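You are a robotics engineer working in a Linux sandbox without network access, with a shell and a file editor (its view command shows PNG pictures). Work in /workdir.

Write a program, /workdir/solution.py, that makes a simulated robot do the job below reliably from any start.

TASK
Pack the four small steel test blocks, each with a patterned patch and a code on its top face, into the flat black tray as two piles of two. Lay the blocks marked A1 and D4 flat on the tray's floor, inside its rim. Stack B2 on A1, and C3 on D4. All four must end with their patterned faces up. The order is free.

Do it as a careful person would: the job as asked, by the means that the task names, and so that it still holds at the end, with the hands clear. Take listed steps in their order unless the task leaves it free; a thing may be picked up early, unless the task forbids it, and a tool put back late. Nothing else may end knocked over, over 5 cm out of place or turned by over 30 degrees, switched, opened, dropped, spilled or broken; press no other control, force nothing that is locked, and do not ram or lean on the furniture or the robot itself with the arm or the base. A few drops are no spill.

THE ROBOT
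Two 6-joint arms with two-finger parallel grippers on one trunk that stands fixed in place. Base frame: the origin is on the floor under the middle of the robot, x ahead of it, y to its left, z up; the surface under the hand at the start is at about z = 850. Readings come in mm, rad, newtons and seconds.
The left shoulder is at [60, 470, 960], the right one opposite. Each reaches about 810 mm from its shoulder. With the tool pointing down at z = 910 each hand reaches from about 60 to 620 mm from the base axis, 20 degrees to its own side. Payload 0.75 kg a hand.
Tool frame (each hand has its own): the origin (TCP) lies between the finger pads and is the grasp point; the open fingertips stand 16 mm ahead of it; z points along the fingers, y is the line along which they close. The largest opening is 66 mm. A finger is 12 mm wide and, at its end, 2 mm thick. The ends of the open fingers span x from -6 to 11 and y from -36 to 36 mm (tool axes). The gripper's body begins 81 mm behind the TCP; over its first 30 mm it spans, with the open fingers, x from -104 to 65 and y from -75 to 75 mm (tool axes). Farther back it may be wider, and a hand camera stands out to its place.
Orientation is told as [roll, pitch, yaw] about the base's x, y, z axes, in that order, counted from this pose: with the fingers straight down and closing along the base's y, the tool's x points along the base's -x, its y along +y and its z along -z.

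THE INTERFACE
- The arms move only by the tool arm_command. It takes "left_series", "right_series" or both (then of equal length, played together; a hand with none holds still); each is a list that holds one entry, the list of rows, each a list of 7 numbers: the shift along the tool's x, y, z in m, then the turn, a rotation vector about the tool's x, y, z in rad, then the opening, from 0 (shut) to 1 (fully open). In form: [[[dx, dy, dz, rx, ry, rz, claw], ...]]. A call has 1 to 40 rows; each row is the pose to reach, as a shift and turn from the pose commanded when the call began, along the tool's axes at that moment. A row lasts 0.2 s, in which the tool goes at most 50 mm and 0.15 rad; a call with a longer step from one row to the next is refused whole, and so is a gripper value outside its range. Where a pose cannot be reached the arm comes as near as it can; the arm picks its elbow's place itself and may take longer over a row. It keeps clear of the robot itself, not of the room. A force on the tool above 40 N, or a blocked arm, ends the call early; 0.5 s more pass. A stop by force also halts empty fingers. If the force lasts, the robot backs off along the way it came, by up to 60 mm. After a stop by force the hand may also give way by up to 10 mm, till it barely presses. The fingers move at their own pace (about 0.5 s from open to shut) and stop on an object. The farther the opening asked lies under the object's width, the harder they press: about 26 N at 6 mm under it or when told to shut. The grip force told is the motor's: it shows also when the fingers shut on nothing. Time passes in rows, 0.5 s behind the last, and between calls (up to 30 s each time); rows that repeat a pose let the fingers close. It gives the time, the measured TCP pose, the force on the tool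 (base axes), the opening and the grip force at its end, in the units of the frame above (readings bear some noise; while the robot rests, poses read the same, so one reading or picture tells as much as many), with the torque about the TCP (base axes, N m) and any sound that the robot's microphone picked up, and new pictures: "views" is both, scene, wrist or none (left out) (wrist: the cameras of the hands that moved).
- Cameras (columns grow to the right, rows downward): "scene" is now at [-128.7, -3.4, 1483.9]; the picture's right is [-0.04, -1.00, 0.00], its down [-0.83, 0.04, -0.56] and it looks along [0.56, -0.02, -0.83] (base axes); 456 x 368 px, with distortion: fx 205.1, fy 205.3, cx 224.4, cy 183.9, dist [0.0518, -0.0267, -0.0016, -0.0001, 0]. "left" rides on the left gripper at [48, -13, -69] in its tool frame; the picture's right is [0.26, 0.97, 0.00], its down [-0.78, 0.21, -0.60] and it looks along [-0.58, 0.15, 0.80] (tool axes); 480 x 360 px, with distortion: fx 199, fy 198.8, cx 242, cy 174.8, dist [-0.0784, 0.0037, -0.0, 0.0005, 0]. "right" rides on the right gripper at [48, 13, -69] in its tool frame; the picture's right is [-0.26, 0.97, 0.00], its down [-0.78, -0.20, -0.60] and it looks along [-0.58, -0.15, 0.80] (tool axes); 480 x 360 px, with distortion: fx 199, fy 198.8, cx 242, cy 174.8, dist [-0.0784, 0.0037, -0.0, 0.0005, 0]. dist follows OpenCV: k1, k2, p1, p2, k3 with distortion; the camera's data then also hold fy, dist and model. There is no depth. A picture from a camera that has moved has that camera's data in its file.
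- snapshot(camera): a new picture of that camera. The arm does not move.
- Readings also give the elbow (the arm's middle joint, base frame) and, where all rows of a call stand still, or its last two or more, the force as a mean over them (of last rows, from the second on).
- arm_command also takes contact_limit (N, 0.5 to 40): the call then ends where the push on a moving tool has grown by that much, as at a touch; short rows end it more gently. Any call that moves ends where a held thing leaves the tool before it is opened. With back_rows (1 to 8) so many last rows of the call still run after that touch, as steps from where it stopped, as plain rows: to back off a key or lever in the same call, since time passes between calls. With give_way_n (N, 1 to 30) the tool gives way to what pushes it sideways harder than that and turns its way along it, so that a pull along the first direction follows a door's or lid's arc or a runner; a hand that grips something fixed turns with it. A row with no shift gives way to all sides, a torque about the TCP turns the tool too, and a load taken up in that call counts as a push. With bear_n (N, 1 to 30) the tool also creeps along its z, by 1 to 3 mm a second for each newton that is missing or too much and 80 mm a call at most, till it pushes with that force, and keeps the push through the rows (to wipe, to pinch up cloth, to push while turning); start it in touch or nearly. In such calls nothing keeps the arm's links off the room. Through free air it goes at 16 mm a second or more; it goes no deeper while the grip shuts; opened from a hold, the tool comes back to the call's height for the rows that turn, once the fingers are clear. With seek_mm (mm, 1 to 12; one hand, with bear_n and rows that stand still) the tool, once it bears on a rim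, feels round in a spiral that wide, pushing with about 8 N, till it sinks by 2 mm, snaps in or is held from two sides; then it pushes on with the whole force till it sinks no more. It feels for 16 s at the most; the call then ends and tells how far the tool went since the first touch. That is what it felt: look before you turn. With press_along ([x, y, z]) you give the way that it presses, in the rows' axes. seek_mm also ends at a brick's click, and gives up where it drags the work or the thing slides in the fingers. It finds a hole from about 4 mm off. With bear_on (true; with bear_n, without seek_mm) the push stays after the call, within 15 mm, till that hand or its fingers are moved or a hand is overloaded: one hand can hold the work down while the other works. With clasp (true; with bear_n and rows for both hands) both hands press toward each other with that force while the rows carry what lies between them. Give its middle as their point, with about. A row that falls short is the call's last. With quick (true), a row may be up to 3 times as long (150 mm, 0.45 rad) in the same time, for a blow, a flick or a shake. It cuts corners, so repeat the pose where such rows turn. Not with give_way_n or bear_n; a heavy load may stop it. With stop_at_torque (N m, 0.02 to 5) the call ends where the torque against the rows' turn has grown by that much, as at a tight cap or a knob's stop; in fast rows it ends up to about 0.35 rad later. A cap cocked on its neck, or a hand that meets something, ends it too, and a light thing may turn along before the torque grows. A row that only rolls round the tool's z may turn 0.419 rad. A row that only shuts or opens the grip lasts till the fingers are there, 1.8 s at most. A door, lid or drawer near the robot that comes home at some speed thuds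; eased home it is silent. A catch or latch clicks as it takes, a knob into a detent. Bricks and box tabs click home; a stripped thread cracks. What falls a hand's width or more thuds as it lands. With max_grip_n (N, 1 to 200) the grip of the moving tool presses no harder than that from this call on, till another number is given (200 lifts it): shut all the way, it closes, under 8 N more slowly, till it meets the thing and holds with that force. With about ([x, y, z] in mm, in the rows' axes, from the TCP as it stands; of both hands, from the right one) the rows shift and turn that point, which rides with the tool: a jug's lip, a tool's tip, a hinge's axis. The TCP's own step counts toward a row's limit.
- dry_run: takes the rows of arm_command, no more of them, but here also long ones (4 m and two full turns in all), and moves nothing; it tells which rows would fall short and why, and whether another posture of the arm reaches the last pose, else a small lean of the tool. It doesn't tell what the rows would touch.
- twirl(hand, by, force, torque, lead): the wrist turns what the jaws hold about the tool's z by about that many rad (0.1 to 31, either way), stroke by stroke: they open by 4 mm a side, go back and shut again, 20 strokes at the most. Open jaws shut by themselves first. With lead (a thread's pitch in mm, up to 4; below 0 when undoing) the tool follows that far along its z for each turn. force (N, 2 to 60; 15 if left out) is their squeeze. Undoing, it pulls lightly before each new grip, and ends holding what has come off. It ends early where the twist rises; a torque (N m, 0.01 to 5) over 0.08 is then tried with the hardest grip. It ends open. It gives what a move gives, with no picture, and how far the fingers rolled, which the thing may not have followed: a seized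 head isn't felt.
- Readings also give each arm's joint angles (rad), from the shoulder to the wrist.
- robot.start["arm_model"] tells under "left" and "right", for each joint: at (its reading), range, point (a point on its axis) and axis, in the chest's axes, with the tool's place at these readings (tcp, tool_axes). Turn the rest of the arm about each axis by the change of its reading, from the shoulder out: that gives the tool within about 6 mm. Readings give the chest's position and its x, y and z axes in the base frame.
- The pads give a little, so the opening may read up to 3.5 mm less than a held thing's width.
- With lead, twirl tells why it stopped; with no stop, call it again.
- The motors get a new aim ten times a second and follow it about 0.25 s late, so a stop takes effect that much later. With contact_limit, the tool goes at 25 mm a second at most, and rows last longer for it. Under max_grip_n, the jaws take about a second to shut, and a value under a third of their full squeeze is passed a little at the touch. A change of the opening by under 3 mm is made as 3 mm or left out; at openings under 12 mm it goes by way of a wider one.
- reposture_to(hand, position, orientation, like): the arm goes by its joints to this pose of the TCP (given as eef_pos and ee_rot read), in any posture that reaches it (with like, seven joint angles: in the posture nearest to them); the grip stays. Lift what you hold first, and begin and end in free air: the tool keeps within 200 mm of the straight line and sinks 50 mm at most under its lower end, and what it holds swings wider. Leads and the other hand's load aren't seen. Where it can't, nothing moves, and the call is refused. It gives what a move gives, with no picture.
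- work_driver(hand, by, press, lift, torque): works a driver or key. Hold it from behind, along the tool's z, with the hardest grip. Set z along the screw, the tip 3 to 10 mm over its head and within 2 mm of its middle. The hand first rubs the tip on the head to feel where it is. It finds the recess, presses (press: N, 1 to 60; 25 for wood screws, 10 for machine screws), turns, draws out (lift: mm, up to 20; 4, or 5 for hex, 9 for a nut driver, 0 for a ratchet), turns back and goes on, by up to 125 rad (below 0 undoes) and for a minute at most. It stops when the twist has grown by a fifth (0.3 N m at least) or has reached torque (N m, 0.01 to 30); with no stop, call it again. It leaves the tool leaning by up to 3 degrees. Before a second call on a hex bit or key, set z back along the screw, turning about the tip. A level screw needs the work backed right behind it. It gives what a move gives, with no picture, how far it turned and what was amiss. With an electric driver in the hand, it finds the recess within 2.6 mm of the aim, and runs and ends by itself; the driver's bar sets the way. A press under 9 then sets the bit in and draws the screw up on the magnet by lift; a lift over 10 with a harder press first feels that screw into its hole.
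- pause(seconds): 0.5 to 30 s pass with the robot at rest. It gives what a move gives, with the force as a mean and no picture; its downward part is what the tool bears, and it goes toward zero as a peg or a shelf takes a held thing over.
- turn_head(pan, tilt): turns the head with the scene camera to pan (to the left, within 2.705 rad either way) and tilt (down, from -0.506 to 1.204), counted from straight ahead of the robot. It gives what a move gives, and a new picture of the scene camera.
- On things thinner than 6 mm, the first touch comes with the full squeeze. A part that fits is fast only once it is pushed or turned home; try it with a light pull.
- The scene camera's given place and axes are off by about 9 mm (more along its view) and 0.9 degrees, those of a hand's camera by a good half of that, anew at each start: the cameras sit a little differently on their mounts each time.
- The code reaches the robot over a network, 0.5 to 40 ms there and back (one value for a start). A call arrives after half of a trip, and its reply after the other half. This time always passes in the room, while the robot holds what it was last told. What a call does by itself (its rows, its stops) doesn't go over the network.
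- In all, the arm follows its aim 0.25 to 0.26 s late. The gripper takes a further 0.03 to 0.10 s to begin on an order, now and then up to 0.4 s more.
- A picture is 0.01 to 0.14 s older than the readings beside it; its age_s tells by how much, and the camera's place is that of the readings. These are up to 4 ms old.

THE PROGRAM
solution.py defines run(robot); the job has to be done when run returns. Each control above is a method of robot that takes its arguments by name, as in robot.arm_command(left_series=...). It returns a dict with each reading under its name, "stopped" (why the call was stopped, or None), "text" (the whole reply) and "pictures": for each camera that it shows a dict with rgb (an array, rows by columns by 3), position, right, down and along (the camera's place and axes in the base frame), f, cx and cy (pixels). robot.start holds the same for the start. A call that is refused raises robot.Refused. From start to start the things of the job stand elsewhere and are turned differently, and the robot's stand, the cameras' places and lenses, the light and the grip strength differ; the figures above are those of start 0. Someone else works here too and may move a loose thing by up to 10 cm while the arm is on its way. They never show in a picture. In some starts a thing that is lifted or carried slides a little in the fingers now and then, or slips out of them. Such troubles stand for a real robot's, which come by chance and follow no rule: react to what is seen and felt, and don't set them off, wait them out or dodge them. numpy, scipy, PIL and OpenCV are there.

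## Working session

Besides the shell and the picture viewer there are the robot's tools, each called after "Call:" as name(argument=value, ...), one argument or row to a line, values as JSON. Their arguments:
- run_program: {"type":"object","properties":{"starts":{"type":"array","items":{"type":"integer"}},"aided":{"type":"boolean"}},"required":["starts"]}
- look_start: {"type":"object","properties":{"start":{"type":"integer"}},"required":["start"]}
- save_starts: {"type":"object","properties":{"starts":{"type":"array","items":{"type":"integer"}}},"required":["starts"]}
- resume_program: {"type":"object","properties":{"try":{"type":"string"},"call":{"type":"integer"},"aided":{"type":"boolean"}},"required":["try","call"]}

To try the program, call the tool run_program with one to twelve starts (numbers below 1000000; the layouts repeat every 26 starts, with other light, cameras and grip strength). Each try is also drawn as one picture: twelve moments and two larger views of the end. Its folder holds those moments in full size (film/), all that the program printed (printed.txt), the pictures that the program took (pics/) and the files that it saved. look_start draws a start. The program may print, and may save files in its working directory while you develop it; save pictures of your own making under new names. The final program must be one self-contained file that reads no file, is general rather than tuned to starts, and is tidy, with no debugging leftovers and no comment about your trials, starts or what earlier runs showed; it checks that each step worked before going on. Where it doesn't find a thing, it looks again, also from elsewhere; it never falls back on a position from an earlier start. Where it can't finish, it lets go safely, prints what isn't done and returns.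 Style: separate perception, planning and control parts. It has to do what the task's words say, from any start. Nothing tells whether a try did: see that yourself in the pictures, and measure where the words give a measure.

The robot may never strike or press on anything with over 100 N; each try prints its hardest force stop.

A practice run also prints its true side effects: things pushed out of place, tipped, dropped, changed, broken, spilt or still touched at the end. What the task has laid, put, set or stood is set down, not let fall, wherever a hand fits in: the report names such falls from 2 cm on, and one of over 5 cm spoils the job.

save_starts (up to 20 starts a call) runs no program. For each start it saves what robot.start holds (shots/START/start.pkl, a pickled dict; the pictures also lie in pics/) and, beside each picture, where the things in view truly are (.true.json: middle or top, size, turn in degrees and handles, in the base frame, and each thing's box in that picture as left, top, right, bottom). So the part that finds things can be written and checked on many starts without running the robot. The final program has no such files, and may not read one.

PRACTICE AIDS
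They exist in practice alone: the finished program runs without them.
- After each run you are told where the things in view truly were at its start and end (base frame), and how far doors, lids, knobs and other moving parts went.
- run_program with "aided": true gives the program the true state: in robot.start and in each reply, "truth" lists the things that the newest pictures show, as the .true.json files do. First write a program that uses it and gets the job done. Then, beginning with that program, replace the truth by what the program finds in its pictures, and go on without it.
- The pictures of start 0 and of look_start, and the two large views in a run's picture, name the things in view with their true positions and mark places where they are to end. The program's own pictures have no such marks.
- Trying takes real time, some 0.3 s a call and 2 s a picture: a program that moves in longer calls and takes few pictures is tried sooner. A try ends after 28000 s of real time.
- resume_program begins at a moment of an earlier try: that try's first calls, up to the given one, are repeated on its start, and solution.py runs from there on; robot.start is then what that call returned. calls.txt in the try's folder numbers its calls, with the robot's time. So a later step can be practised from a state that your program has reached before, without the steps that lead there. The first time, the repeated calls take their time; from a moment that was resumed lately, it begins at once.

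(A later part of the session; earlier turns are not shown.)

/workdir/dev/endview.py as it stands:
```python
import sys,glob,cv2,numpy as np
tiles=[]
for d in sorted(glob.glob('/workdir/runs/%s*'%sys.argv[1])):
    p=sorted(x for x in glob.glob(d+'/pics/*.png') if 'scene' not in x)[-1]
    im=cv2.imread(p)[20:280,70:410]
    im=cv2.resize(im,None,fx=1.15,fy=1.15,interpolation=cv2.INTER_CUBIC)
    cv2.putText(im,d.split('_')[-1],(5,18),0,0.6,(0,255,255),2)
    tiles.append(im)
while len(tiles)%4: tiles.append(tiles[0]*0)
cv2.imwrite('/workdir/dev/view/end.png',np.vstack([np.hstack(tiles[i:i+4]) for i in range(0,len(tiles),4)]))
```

Call:
run_program(
  starts=[228,229,230,231,232,233,234,235,236,237,238,239],
)

```text
start 228: the program ran to its end; ended at 413 s after 197 calls; force stops 0; side effects: none; picture: runs/036_start228/film.png
truly, at the start (base frame, mm): clad test coupon middle [419.0, 217.0, 857.0], turned -107.0 degrees; nozzle tray top [408.0, -60.0, 853.0], turned 35.0 degrees; clad test coupon middle [465.0, -245.0, 858.0], turned 32.0 degrees; clad test coupon middle [555.0, 40.0, 858.0], turned -71.0 degrees; clad test coupon middle [623.0, -136.0, 857.0], turned -32.0 degrees; nozzle tray middle [408.0, -60.0, 857.0], turned 37.0 degrees; black strap clamp middle [656.0, 160.0, 871.0], turned -86.0 degrees; dusting brush middle [728.0, 68.0, 858.0], turned 0.0 degrees
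truly, at the end (base frame, mm): clad test coupon middle [441.0, -37.0, 861.0], turned -55.0 degrees; nozzle tray top [408.0, -60.0, 853.0], turned 35.0 degrees; clad test coupon middle [375.0, -84.0, 862.0], turned 126.0 degrees; clad test coupon middle [440.0, -38.0, 876.0], turned -54.0 degrees; clad test coupon middle [378.0, -85.0, 878.0], turned 126.0 degrees; safety goggles middle [560.0, 570.0, 887.0], turned -80.0 degrees; wire brush middle [670.0, 500.0, 870.0], turned -87.0 degrees
truly, parts that move: gauge lifting lever turns from 0 (shut) to 60 (open) degrees: 60 at the start, 60 to 60 on the way, 60 at the end
a block slipped from the left hand
a block slipped from the right hand
a block slipped from the left hand
Done: B2 lies on A1 and C3 on D4, in the tray.

start 229: the program ran to its end; ended at 351 s after 179 calls; force stops 0; side effects: none; picture: runs/036_start229/film.png
truly, at the start (base frame, mm): clad test coupon middle [391.0, 143.0, 857.0], turned -124.0 degrees; nozzle tray top [403.0, -220.0, 853.0], turned 166.0 degrees; clad test coupon middle [427.0, -412.0, 858.0], turned 118.0 degrees; clad test coupon middle [472.0, 35.0, 858.0], turned -96.0 degrees; clad test coupon middle [660.0, -175.0, 857.0], turned 46.0 degrees; nozzle tray middle [403.0, -220.0, 857.0], turned 168.0 degrees; black strap clamp middle [656.0, 60.0, 871.0], turned -86.0 degrees
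truly, at the end (base frame, mm): clad test coupon middle [365.0, -210.0, 861.0], turned -101.0 degrees; nozzle tray top [403.0, -220.0, 853.0], turned 166.0 degrees; clad test coupon middle [437.0, -227.0, 862.0], turned -102.0 degrees; clad test coupon middle [363.0, -215.0, 876.0], turned -101.0 degrees; clad test coupon middle [436.0, -223.0, 878.0], turned 78.0 degrees; safety goggles middle [560.0, 470.0, 887.0], turned -80.0 degrees; nozzle tray middle [403.0, -220.0, 857.0], turned 168.0 degrees; wire brush middle [670.0, 400.0, 870.0], turned -87.0 degrees
truly, parts that move: gauge lifting lever turns from 0 (shut) to 60 (open) degrees: 60 at the start, 60 to 60 on the way, 60 at the end
Done: B2 lies on A1 and C3 on D4, in the tray.

start 230: the program ran to its end; ended at 386 s after 172 calls; force stops 0; side effects: none; picture: runs/036_start230/film.png
truly, at the start (base frame, mm): clad test coupon middle [451.0, 37.0, 857.0], turned -61.0 degrees; nozzle tray top [362.0, -124.0, 853.0], turned 169.0 degrees; clad test coupon middle [456.0, -294.0, 858.0], turned -81.0 degrees; clad test coupon middle [658.0, -91.0, 858.0], turned 153.0 degrees; clad test coupon middle [627.0, -290.0, 857.0], turned -69.0 degrees; nozzle tray middle [362.0, -124.0, 857.0], turned 171.0 degrees; black strap clamp middle [656.0, 110.0, 871.0], turned -86.0 degrees
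truly, at the end (base frame, mm): clad test coupon middle [401.0, -129.0, 861.0], turned -99.0 degrees; nozzle tray top [362.0, -124.0, 853.0], turned 169.0 degrees; clad test coupon middle [323.0, -115.0, 862.0], turned -100.0 degrees; clad test coupon middle [400.0, -134.0, 876.0], turned -101.0 degrees; clad test coupon middle [326.0, -112.0, 878.0], turned -100.0 degrees; safety goggles middle [560.0, 520.0, 887.0], turned -80.0 degrees; nozzle tray middle [362.0, -124.0, 857.0], turned 171.0 degrees; wire brush middle [670.0, 450.0, 870.0], turned -87.0 degrees
C3 lies otherwise than planned for
Done: B2 lies on A1 and C3 on D4, in the tray.

start 231: the program ran to its end; ended at 336 s after 168 calls; force stops 0; side effects: none; picture: runs/036_start231/film.png
truly, at the start (base frame, mm): clad test coupon middle [403.0, 68.0, 857.0], turned -4.0 degrees; nozzle tray top [498.0, -197.0, 853.0], turned -84.0 degrees; clad test coupon middle [358.0, -265.0, 858.0], turned 142.0 degrees; clad test coupon middle [560.0, 73.0, 858.0], turned 161.0 degrees; clad test coupon middle [658.0, -305.0, 857.0], turned 151.0 degrees; nozzle tray middle [498.0, -197.0, 857.0], turned -82.0 degrees
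truly, at the end (base frame, mm): clad test coupon middle [494.0, -157.0, 861.0], turned -173.0 degrees; nozzle tray top [498.0, -197.0, 853.0], turned -84.0 degrees; clad test coupon middle [509.0, -237.0, 862.0], turned -172.0 degrees; clad test coupon middle [498.0, -157.0, 876.0], turned 8.0 degrees; clad test coupon middle [509.0, -239.0, 878.0], turned -172.0 degrees; safety goggles middle [610.0, 520.0, 887.0], turned -80.0 degrees; nozzle tray middle [498.0, -197.0, 857.0], turned -82.0 degrees
C3 is not where it was seen
a block slipped from the right hand
Done: B2 lies on A1 and C3 on D4, in the tray.

start 232: the program ran to its end; ended at 278 s after 134 calls; force stops 0; side effects: none; picture: runs/036_start232/film.png
truly, at the start (base frame, mm): clad test coupon middle [306.0, 57.0, 857.0], turned -119.0 degrees; nozzle tray top [414.0, -116.0, 853.0], turned -107.0 degrees; clad test coupon middle [402.0, -332.0, 858.0], turned -145.0 degrees; clad test coupon middle [662.0, -94.0, 858.0], turned 17.0 degrees; clad test coupon middle [538.0, -239.0, 857.0], turned 13.0 degrees; nozzle tray middle [414.0, -116.0, 857.0], turned -105.0 degrees; black strap clamp middle [656.0, 110.0, 871.0], turned -86.0 degrees
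truly, at the end (base frame, mm): clad test coupon middle [428.0, -78.0, 861.0], turned 165.0 degrees; nozzle tray top [414.0, -115.0, 853.0], turned -107.0 degrees; clad test coupon middle [404.0, -156.0, 862.0], turned 166.0 degrees; clad test coupon middle [422.0, -76.0, 876.0], turned -15.0 degrees; clad test coupon middle [400.0, -156.0, 878.0], turned -15.0 degrees; safety goggles middle [560.0, 520.0, 887.0], turned -80.0 degrees; nozzle tray middle [414.0, -115.0, 857.0], turned -105.0 degrees; wire brush middle [670.0, 450.0, 870.0], turned -87.0 degrees
Done: B2 lies on A1 and C3 on D4, in the tray.

start 233: the program ran to its end; ended at 318 s after 159 calls; force stops 0; side effects: none; picture: runs/036_start233/film.png
truly, at the start (base frame, mm): clad test coupon middle [303.0, 102.0, 857.0], turned -47.0 degrees; nozzle tray top [339.0, -118.0, 853.0], turned 10.0 degrees; clad test coupon middle [306.0, -297.0, 858.0], turned -26.0 degrees; clad test coupon middle [537.0, 99.0, 858.0], turned -148.0 degrees; clad test coupon middle [566.0, -111.0, 857.0], turned 74.0 degrees; nozzle tray middle [339.0, -118.0, 857.0], turned 12.0 degrees; black strap clamp middle [656.0, 110.0, 871.0], turned -86.0 degrees; dusting brush middle [728.0, 18.0, 858.0], turned 0.0 degrees; 22 mm spanner middle [735.0, 198.0, 856.0], turned 0.0 degrees
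truly, at the end (base frame, mm): clad test coupon middle [303.0, -126.0, 861.0], turned -78.0 degrees; nozzle tray top [339.0, -118.0, 853.0], turned 10.0 degrees; clad test coupon middle [377.0, -108.0, 862.0], turned 103.0 degrees; clad test coupon middle [304.0, -119.0, 876.0], turned -78.0 degrees; clad test coupon middle [375.0, -103.0, 878.0], turned 103.0 degrees; safety goggles middle [560.0, 520.0, 887.0], turned -80.0 degrees; nozzle tray middle [339.0, -118.0, 857.0], turned 12.0 degrees; wire brush middle [670.0, 450.0, 870.0], turned -87.0 degrees
truly, parts that move: gauge lifting lever turns from 0 (shut) to 60 (open) degrees: 60 at the start, 60 to 60 on the way, 60 at the end
the goal of A1 is not free or beyond reach
B2 lies otherwise than planned for
Done: B2 lies on A1 and C3 on D4, in the tray.

start 234: the program ran to its end; ended at 341 s after 164 calls; force stops 0; side effects: none; picture: runs/036_start234/film.png
truly, at the start (base frame, mm): clad test coupon middle [318.0, 114.0, 857.0], turned -131.0 degrees; nozzle tray top [316.0, -120.0, 853.0], turned -85.0 degrees; clad test coupon middle [457.0, -339.0, 858.0], turned -8.0 degrees; clad test coupon middle [613.0, -93.0, 858.0], turned -16.0 degrees; clad test coupon middle [514.0, -117.0, 857.0], turned -13.0 degrees; nozzle tray middle [316.0, -120.0, 857.0], turned -83.0 degrees; black strap clamp middle [656.0, 110.0, 871.0], turned -86.0 degrees
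truly, at the end (base frame, mm): clad test coupon middle [311.0, -80.0, 861.0], turned -173.0 degrees; nozzle tray top [316.0, -120.0, 853.0], turned -85.0 degrees; clad test coupon middle [321.0, -165.0, 862.0], turned 7.0 degrees; clad test coupon middle [306.0, -80.0, 876.0], turned -173.0 degrees; clad test coupon middle [325.0, -164.0, 878.0], turned 7.0 degrees; safety goggles middle [560.0, 520.0, 887.0], turned -80.0 degrees; nozzle tray middle [316.0, -120.0, 857.0], turned -83.0 degrees; wire brush middle [670.0, 450.0, 870.0], turned -87.0 degrees
B2 is not where it was seen
a block slipped from the left hand
Done: B2 lies on A1 and C3 on D4, in the tray.

start 235: the program ran to its end; ended at 249 s after 123 calls; force stops 0; side effects: none; picture: runs/036_start235/film.png
truly, at the start (base frame, mm): clad test coupon middle [396.0, 10.0, 857.0], turned 120.0 degrees; nozzle tray top [372.0, -262.0, 853.0], turned -8.0 degrees; clad test coupon middle [303.0, -429.0, 858.0], turned 51.0 degrees; clad test coupon middle [677.0, -164.0, 858.0], turned 151.0 degrees; clad test coupon middle [612.0, -441.0, 857.0], turned -106.0 degrees; nozzle tray middle [372.0, -262.0, 857.0], turned -6.0 degrees; black strap clamp middle [656.0, 10.0, 871.0], turned -86.0 degrees
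truly, at the end (base frame, mm): clad test coupon middle [337.0, -258.0, 861.0], turned 84.0 degrees; nozzle tray top [372.0, -262.0, 853.0], turned -8.0 degrees; clad test coupon middle [415.0, -265.0, 862.0], turned 84.0 degrees; clad test coupon middle [337.0, -263.0, 876.0], turned -96.0 degrees; clad test coupon middle [415.0, -267.0, 878.0], turned -96.0 degrees; safety goggles middle [560.0, 420.0, 887.0], turned -80.0 degrees; nozzle tray middle [372.0, -262.0, 857.0], turned -6.0 degrees; wire brush middle [670.0, 350.0, 870.0], turned -87.0 degrees
Done: B2 lies on A1 and C3 on D4, in the tray.

start 236: the program ran to its end; ended at 286 s after 131 calls; force stops 0; side effects: none; picture: runs/036_start236/film.png
truly, at the start (base frame, mm): clad test coupon middle [389.0, 79.0, 857.0], turned -96.0 degrees; nozzle tray top [419.0, -108.0, 853.0], turned 18.0 degrees; clad test coupon middle [479.0, -289.0, 858.0], turned 115.0 degrees; clad test coupon middle [585.0, -84.0, 858.0], turned -16.0 degrees; clad test coupon middle [687.0, -152.0, 857.0], turned 9.0 degrees; nozzle tray middle [419.0, -108.0, 857.0], turned 20.0 degrees; black strap clamp middle [656.0, 110.0, 871.0], turned -86.0 degrees; dusting brush middle [728.0, 18.0, 858.0], turned 0.0 degrees; 22 mm spanner middle [735.0, 198.0, 856.0], turned 0.0 degrees
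truly, at the end (base frame, mm): clad test coupon middle [456.0, -92.0, 861.0], turned -70.0 degrees; nozzle tray top [419.0, -108.0, 853.0], turned 18.0 degrees; clad test coupon middle [382.0, -121.0, 862.0], turned -70.0 degrees; clad test coupon middle [457.0, -91.0, 876.0], turned 109.0 degrees; clad test coupon middle [383.0, -119.0, 878.0], turned 109.0 degrees; safety goggles middle [560.0, 520.0, 887.0], turned -80.0 degrees; wire brush middle [670.0, 450.0, 870.0], turned -87.0 degrees; nozzle tray middle [419.0, -108.0, 857.0], turned 20.0 degrees
A1 lies otherwise than planned for
Done: B2 lies on A1 and C3 on D4, in the tray.

start 237: the program ran to its end; ended at 235 s after 119 calls; force stops 0; side effects: none; picture: runs/036_start237/film.png
truly, at the start (base frame, mm): clad test coupon middle [298.0, -11.0, 857.0], turned -115.0 degrees; nozzle tray top [329.0, -165.0, 853.0], turned 1.0 degrees; clad test coupon middle [474.0, -197.0, 858.0], turned -49.0 degrees; clad test coupon middle [487.0, -39.0, 858.0], turned 75.0 degrees; clad test coupon middle [565.0, -312.0, 857.0], turned 25.0 degrees; nozzle tray middle [329.0, -165.0, 857.0], turned 3.0 degrees; black strap clamp middle [656.0, 60.0, 871.0], turned -86.0 degrees; dusting brush middle [728.0, -32.0, 858.0], turned 0.0 degrees; 22 mm spanner middle [735.0, 148.0, 856.0], turned 0.0 degrees
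truly, at the end (base frame, mm): clad test coupon middle [292.0, -164.0, 861.0], turned -87.0 degrees; nozzle tray top [332.0, -164.0, 853.0], turned 1.0 degrees; clad test coupon middle [371.0, -161.0, 862.0], turned 93.0 degrees; clad test coupon middle [290.0, -159.0, 876.0], turned 94.0 degrees; clad test coupon middle [369.0, -158.0, 878.0], turned 93.0 degrees; safety goggles middle [560.0, 470.0, 887.0], turned -80.0 degrees; nozzle tray middle [332.0, -164.0, 857.0], turned 3.0 degrees; wire brush middle [670.0, 400.0, 870.0], turned -87.0 degrees
a block slipped from the right hand
B2 is not where it was seen
Done: B2 lies on A1 and C3 on D4, in the tray.

start 238: the program ran to its end; ended at 440 s after 214 calls; force stops 0; side effects: none; picture: runs/036_start238/film.png
truly, at the start (base frame, mm): clad test coupon middle [411.0, 206.0, 857.0], turned -128.0 degrees; nozzle tray top [388.0, -74.0, 853.0], turned -76.0 degrees; clad test coupon middle [328.0, -312.0, 858.0], turned -99.0 degrees; clad test coupon middle [528.0, 13.0, 858.0], turned 106.0 degrees; clad test coupon middle [637.0, -170.0, 857.0], turned 127.0 degrees; nozzle tray middle [388.0, -74.0, 857.0], turned -74.0 degrees; black strap clamp middle [656.0, 110.0, 871.0], turned -86.0 degrees
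truly, at the end (base frame, mm): clad test coupon middle [382.0, -32.0, 861.0], turned 15.0 degrees; nozzle tray top [389.0, -74.0, 853.0], turned -76.0 degrees; clad test coupon middle [404.0, -113.0, 862.0], turned -164.0 degrees; clad test coupon middle [383.0, -32.0, 876.0], turned 15.0 degrees; clad test coupon middle [402.0, -111.0, 878.0], turned 16.0 degrees; safety goggles middle [560.0, 520.0, 887.0], turned -80.0 degrees; wire brush middle [670.0, 450.0, 870.0], turned -87.0 degrees
truly, parts that move: gauge lifting lever turns from 0 (shut) to 60 (open) degrees: 60 at the start, 60 to 60 on the way, 60 at the end
Done: B2 lies on A1 and C3 on D4, in the tray.

start 239: the program ran to its end; ended at 302 s after 140 calls; force stops 0; side effects: none; picture: runs/036_start239/film.png
truly, at the start (base frame, mm): clad test coupon middle [356.0, 130.0, 857.0], turned -174.0 degrees; nozzle tray top [336.0, -104.0, 853.0], turned 149.0 degrees; clad test coupon middle [350.0, -382.0, 858.0], turned 111.0 degrees; clad test coupon middle [526.0, 40.0, 858.0], turned 12.0 degrees; clad test coupon middle [588.0, -134.0, 857.0], turned 25.0 degrees; nozzle tray middle [336.0, -104.0, 857.0], turned 151.0 degrees; black strap clamp middle [656.0, 60.0, 871.0], turned -86.0 degrees
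truly, at the end (base frame, mm): clad test coupon middle [304.0, -87.0, 861.0], turned 62.0 degrees; nozzle tray top [336.0, -104.0, 853.0], turned 149.0 degrees; clad test coupon middle [372.0, -122.0, 862.0], turned -118.0 degrees; clad test coupon middle [305.0, -88.0, 876.0], turned 62.0 degrees; clad test coupon middle [371.0, -119.0, 878.0], turned 63.0 degrees; safety goggles middle [560.0, 470.0, 887.0], turned -80.0 degrees; nozzle tray middle [336.0, -104.0, 857.0], turned 151.0 degrees; wire brush middle [670.0, 400.0, 870.0], turned -87.0 degrees
B2 is not where it was seen
B2 was not borne at the expected height
Done: B2 lies on A1 and C3 on D4, in the tray.
```

Call:
run_program(
  starts=[240,241],
)

```text
start 240: the program ran to its end; ended at 212 s after 109 calls; force stops 0; side effects: none; picture: runs/037_start240/film.png
truly, at the start (base frame, mm): clad test coupon middle [283.0, 81.0, 857.0], turned -133.0 degrees; nozzle tray top [339.0, -132.0, 853.0], turned 75.0 degrees; clad test coupon middle [464.0, -173.0, 858.0], turned -74.0 degrees; clad test coupon middle [593.0, -91.0, 858.0], turned 23.0 degrees; clad test coupon middle [562.0, -330.0, 857.0], turned -177.0 degrees; nozzle tray middle [339.0, -132.0, 857.0], turned 77.0 degrees; black strap clamp middle [656.0, 110.0, 871.0], turned -86.0 degrees; dusting brush middle [728.0, 18.0, 858.0], turned 0.0 degrees
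truly, at the end (base frame, mm): clad test coupon middle [350.0, -93.0, 861.0], turned 166.0 degrees; nozzle tray top [339.0, -132.0, 853.0], turned 75.0 degrees; clad test coupon middle [334.0, -167.0, 862.0], turned 168.0 degrees; clad test coupon middle [352.0, -95.0, 876.0], turned -14.0 degrees; clad test coupon middle [331.0, -166.0, 878.0], turned -11.0 degrees; safety goggles middle [560.0, 520.0, 887.0], turned -80.0 degrees; nozzle tray middle [339.0, -132.0, 857.0], turned 77.0 degrees; wire brush middle [670.0, 450.0, 870.0], turned -87.0 degrees
C3 was not borne at the expected height
C3 lies otherwise than planned for
Done: B2 lies on A1 and C3 on D4, in the tray.

start 241: the program ran to its end; ended at 224 s after 121 calls; force stops 0; side effects: none; picture: runs/037_start241/film.png
truly, at the start (base frame, mm): clad test coupon middle [429.0, 199.0, 857.0], turned -97.0 degrees; nozzle tray top [361.0, -70.0, 853.0], turned -174.0 degrees; clad test coupon middle [416.0, -398.0, 858.0], turned -139.0 degrees; clad test coupon middle [473.0, 86.0, 858.0], turned 68.0 degrees; clad test coupon middle [566.0, -341.0, 857.0], turned -128.0 degrees; nozzle tray middle [361.0, -70.0, 857.0], turned -172.0 degrees; black strap clamp middle [656.0, 110.0, 871.0], turned -86.0 degrees
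truly, at the end (base frame, mm): clad test coupon middle [401.0, -66.0, 861.0], turned -83.0 degrees; nozzle tray top [361.0, -70.0, 853.0], turned -174.0 degrees; clad test coupon middle [325.0, -74.0, 862.0], turned -82.0 degrees; clad test coupon middle [404.0, -65.0, 876.0], turned 98.0 degrees; clad test coupon middle [326.0, -74.0, 878.0], turned -82.0 degrees; safety goggles middle [560.0, 520.0, 887.0], turned -80.0 degrees; wire brush middle [670.0, 450.0, 870.0], turned -87.0 degrees
truly, parts that move: gauge lifting lever turns from 0 (shut) to 60 (open) degrees: 60 at the start, 60 to 60 on the way, 60 at the end
Done: B2 lies on A1 and C3 on D4, in the tray.
```

```bash
cd /workdir; sed -i "s/'\/workdir\/runs\/%s\*'%sys.argv\[1\]/'\/workdir\/runs\/%s_*'%sys.argv[1]/; s/fx=1.15,fy=1.15/fx=.68,fy=.68/; s/%4:/%7:/; s/i:i+4/i:i+7/; s/len(tiles),4)/len(tiles),7)/; s/\[20:280,70:410\]/[0:260,70:410]/" dev/endview.py; python3 dev/endview.py '03[567]'; cat runs/03[567]_*/printed.txt | sed -E 's/(A1|B2|C3|D4|left|right)/X/g' | sort | uniq -c | sort -rn; echo "tries with slips: $(grep -l slipped runs/03[567]_*/printed.txt | wc -l)"; md5sum solution.py runs/037_start241/solution.py runs/035_start216/solution.py
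```

```text
     26 Done: X lies on X and X on X, in the tray.
     10 a block slipped from the X hand
      8 X lies otherwise than planned for
      7 X is not where it was seen
      3 the goal of X is not free or beyond reach
      2 X was not borne at the expected height
      1 the fingers have no room beside X
tries with slips: 7
cb27466b9164e8007691138b0cd37f17  solution.py
cb27466b9164e8007691138b0cd37f17  runs/037_start241/solution.py
cb27466b9164e8007691138b0cd37f17  runs/035_start216/solution.py
```

View /workdir/dev/view/end.png

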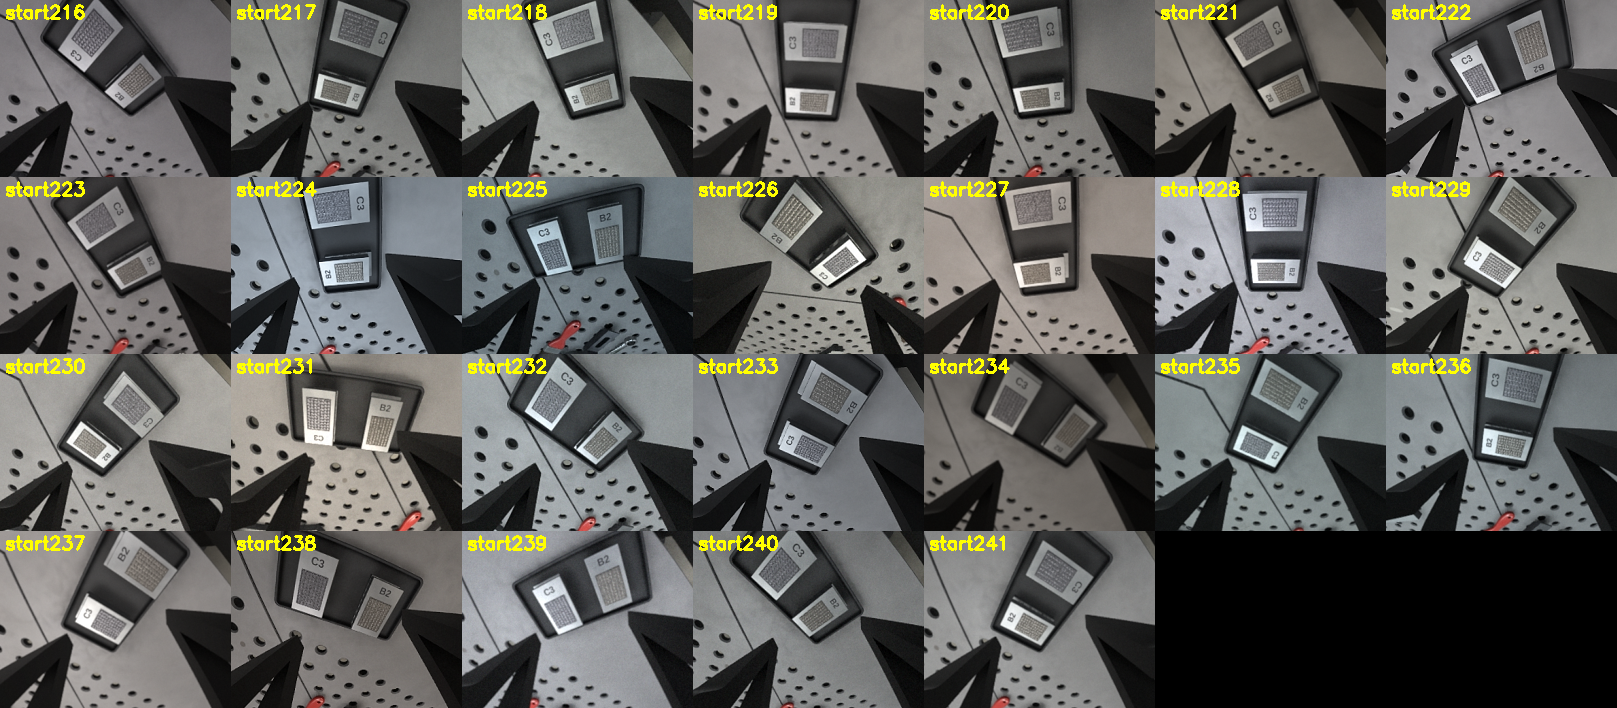

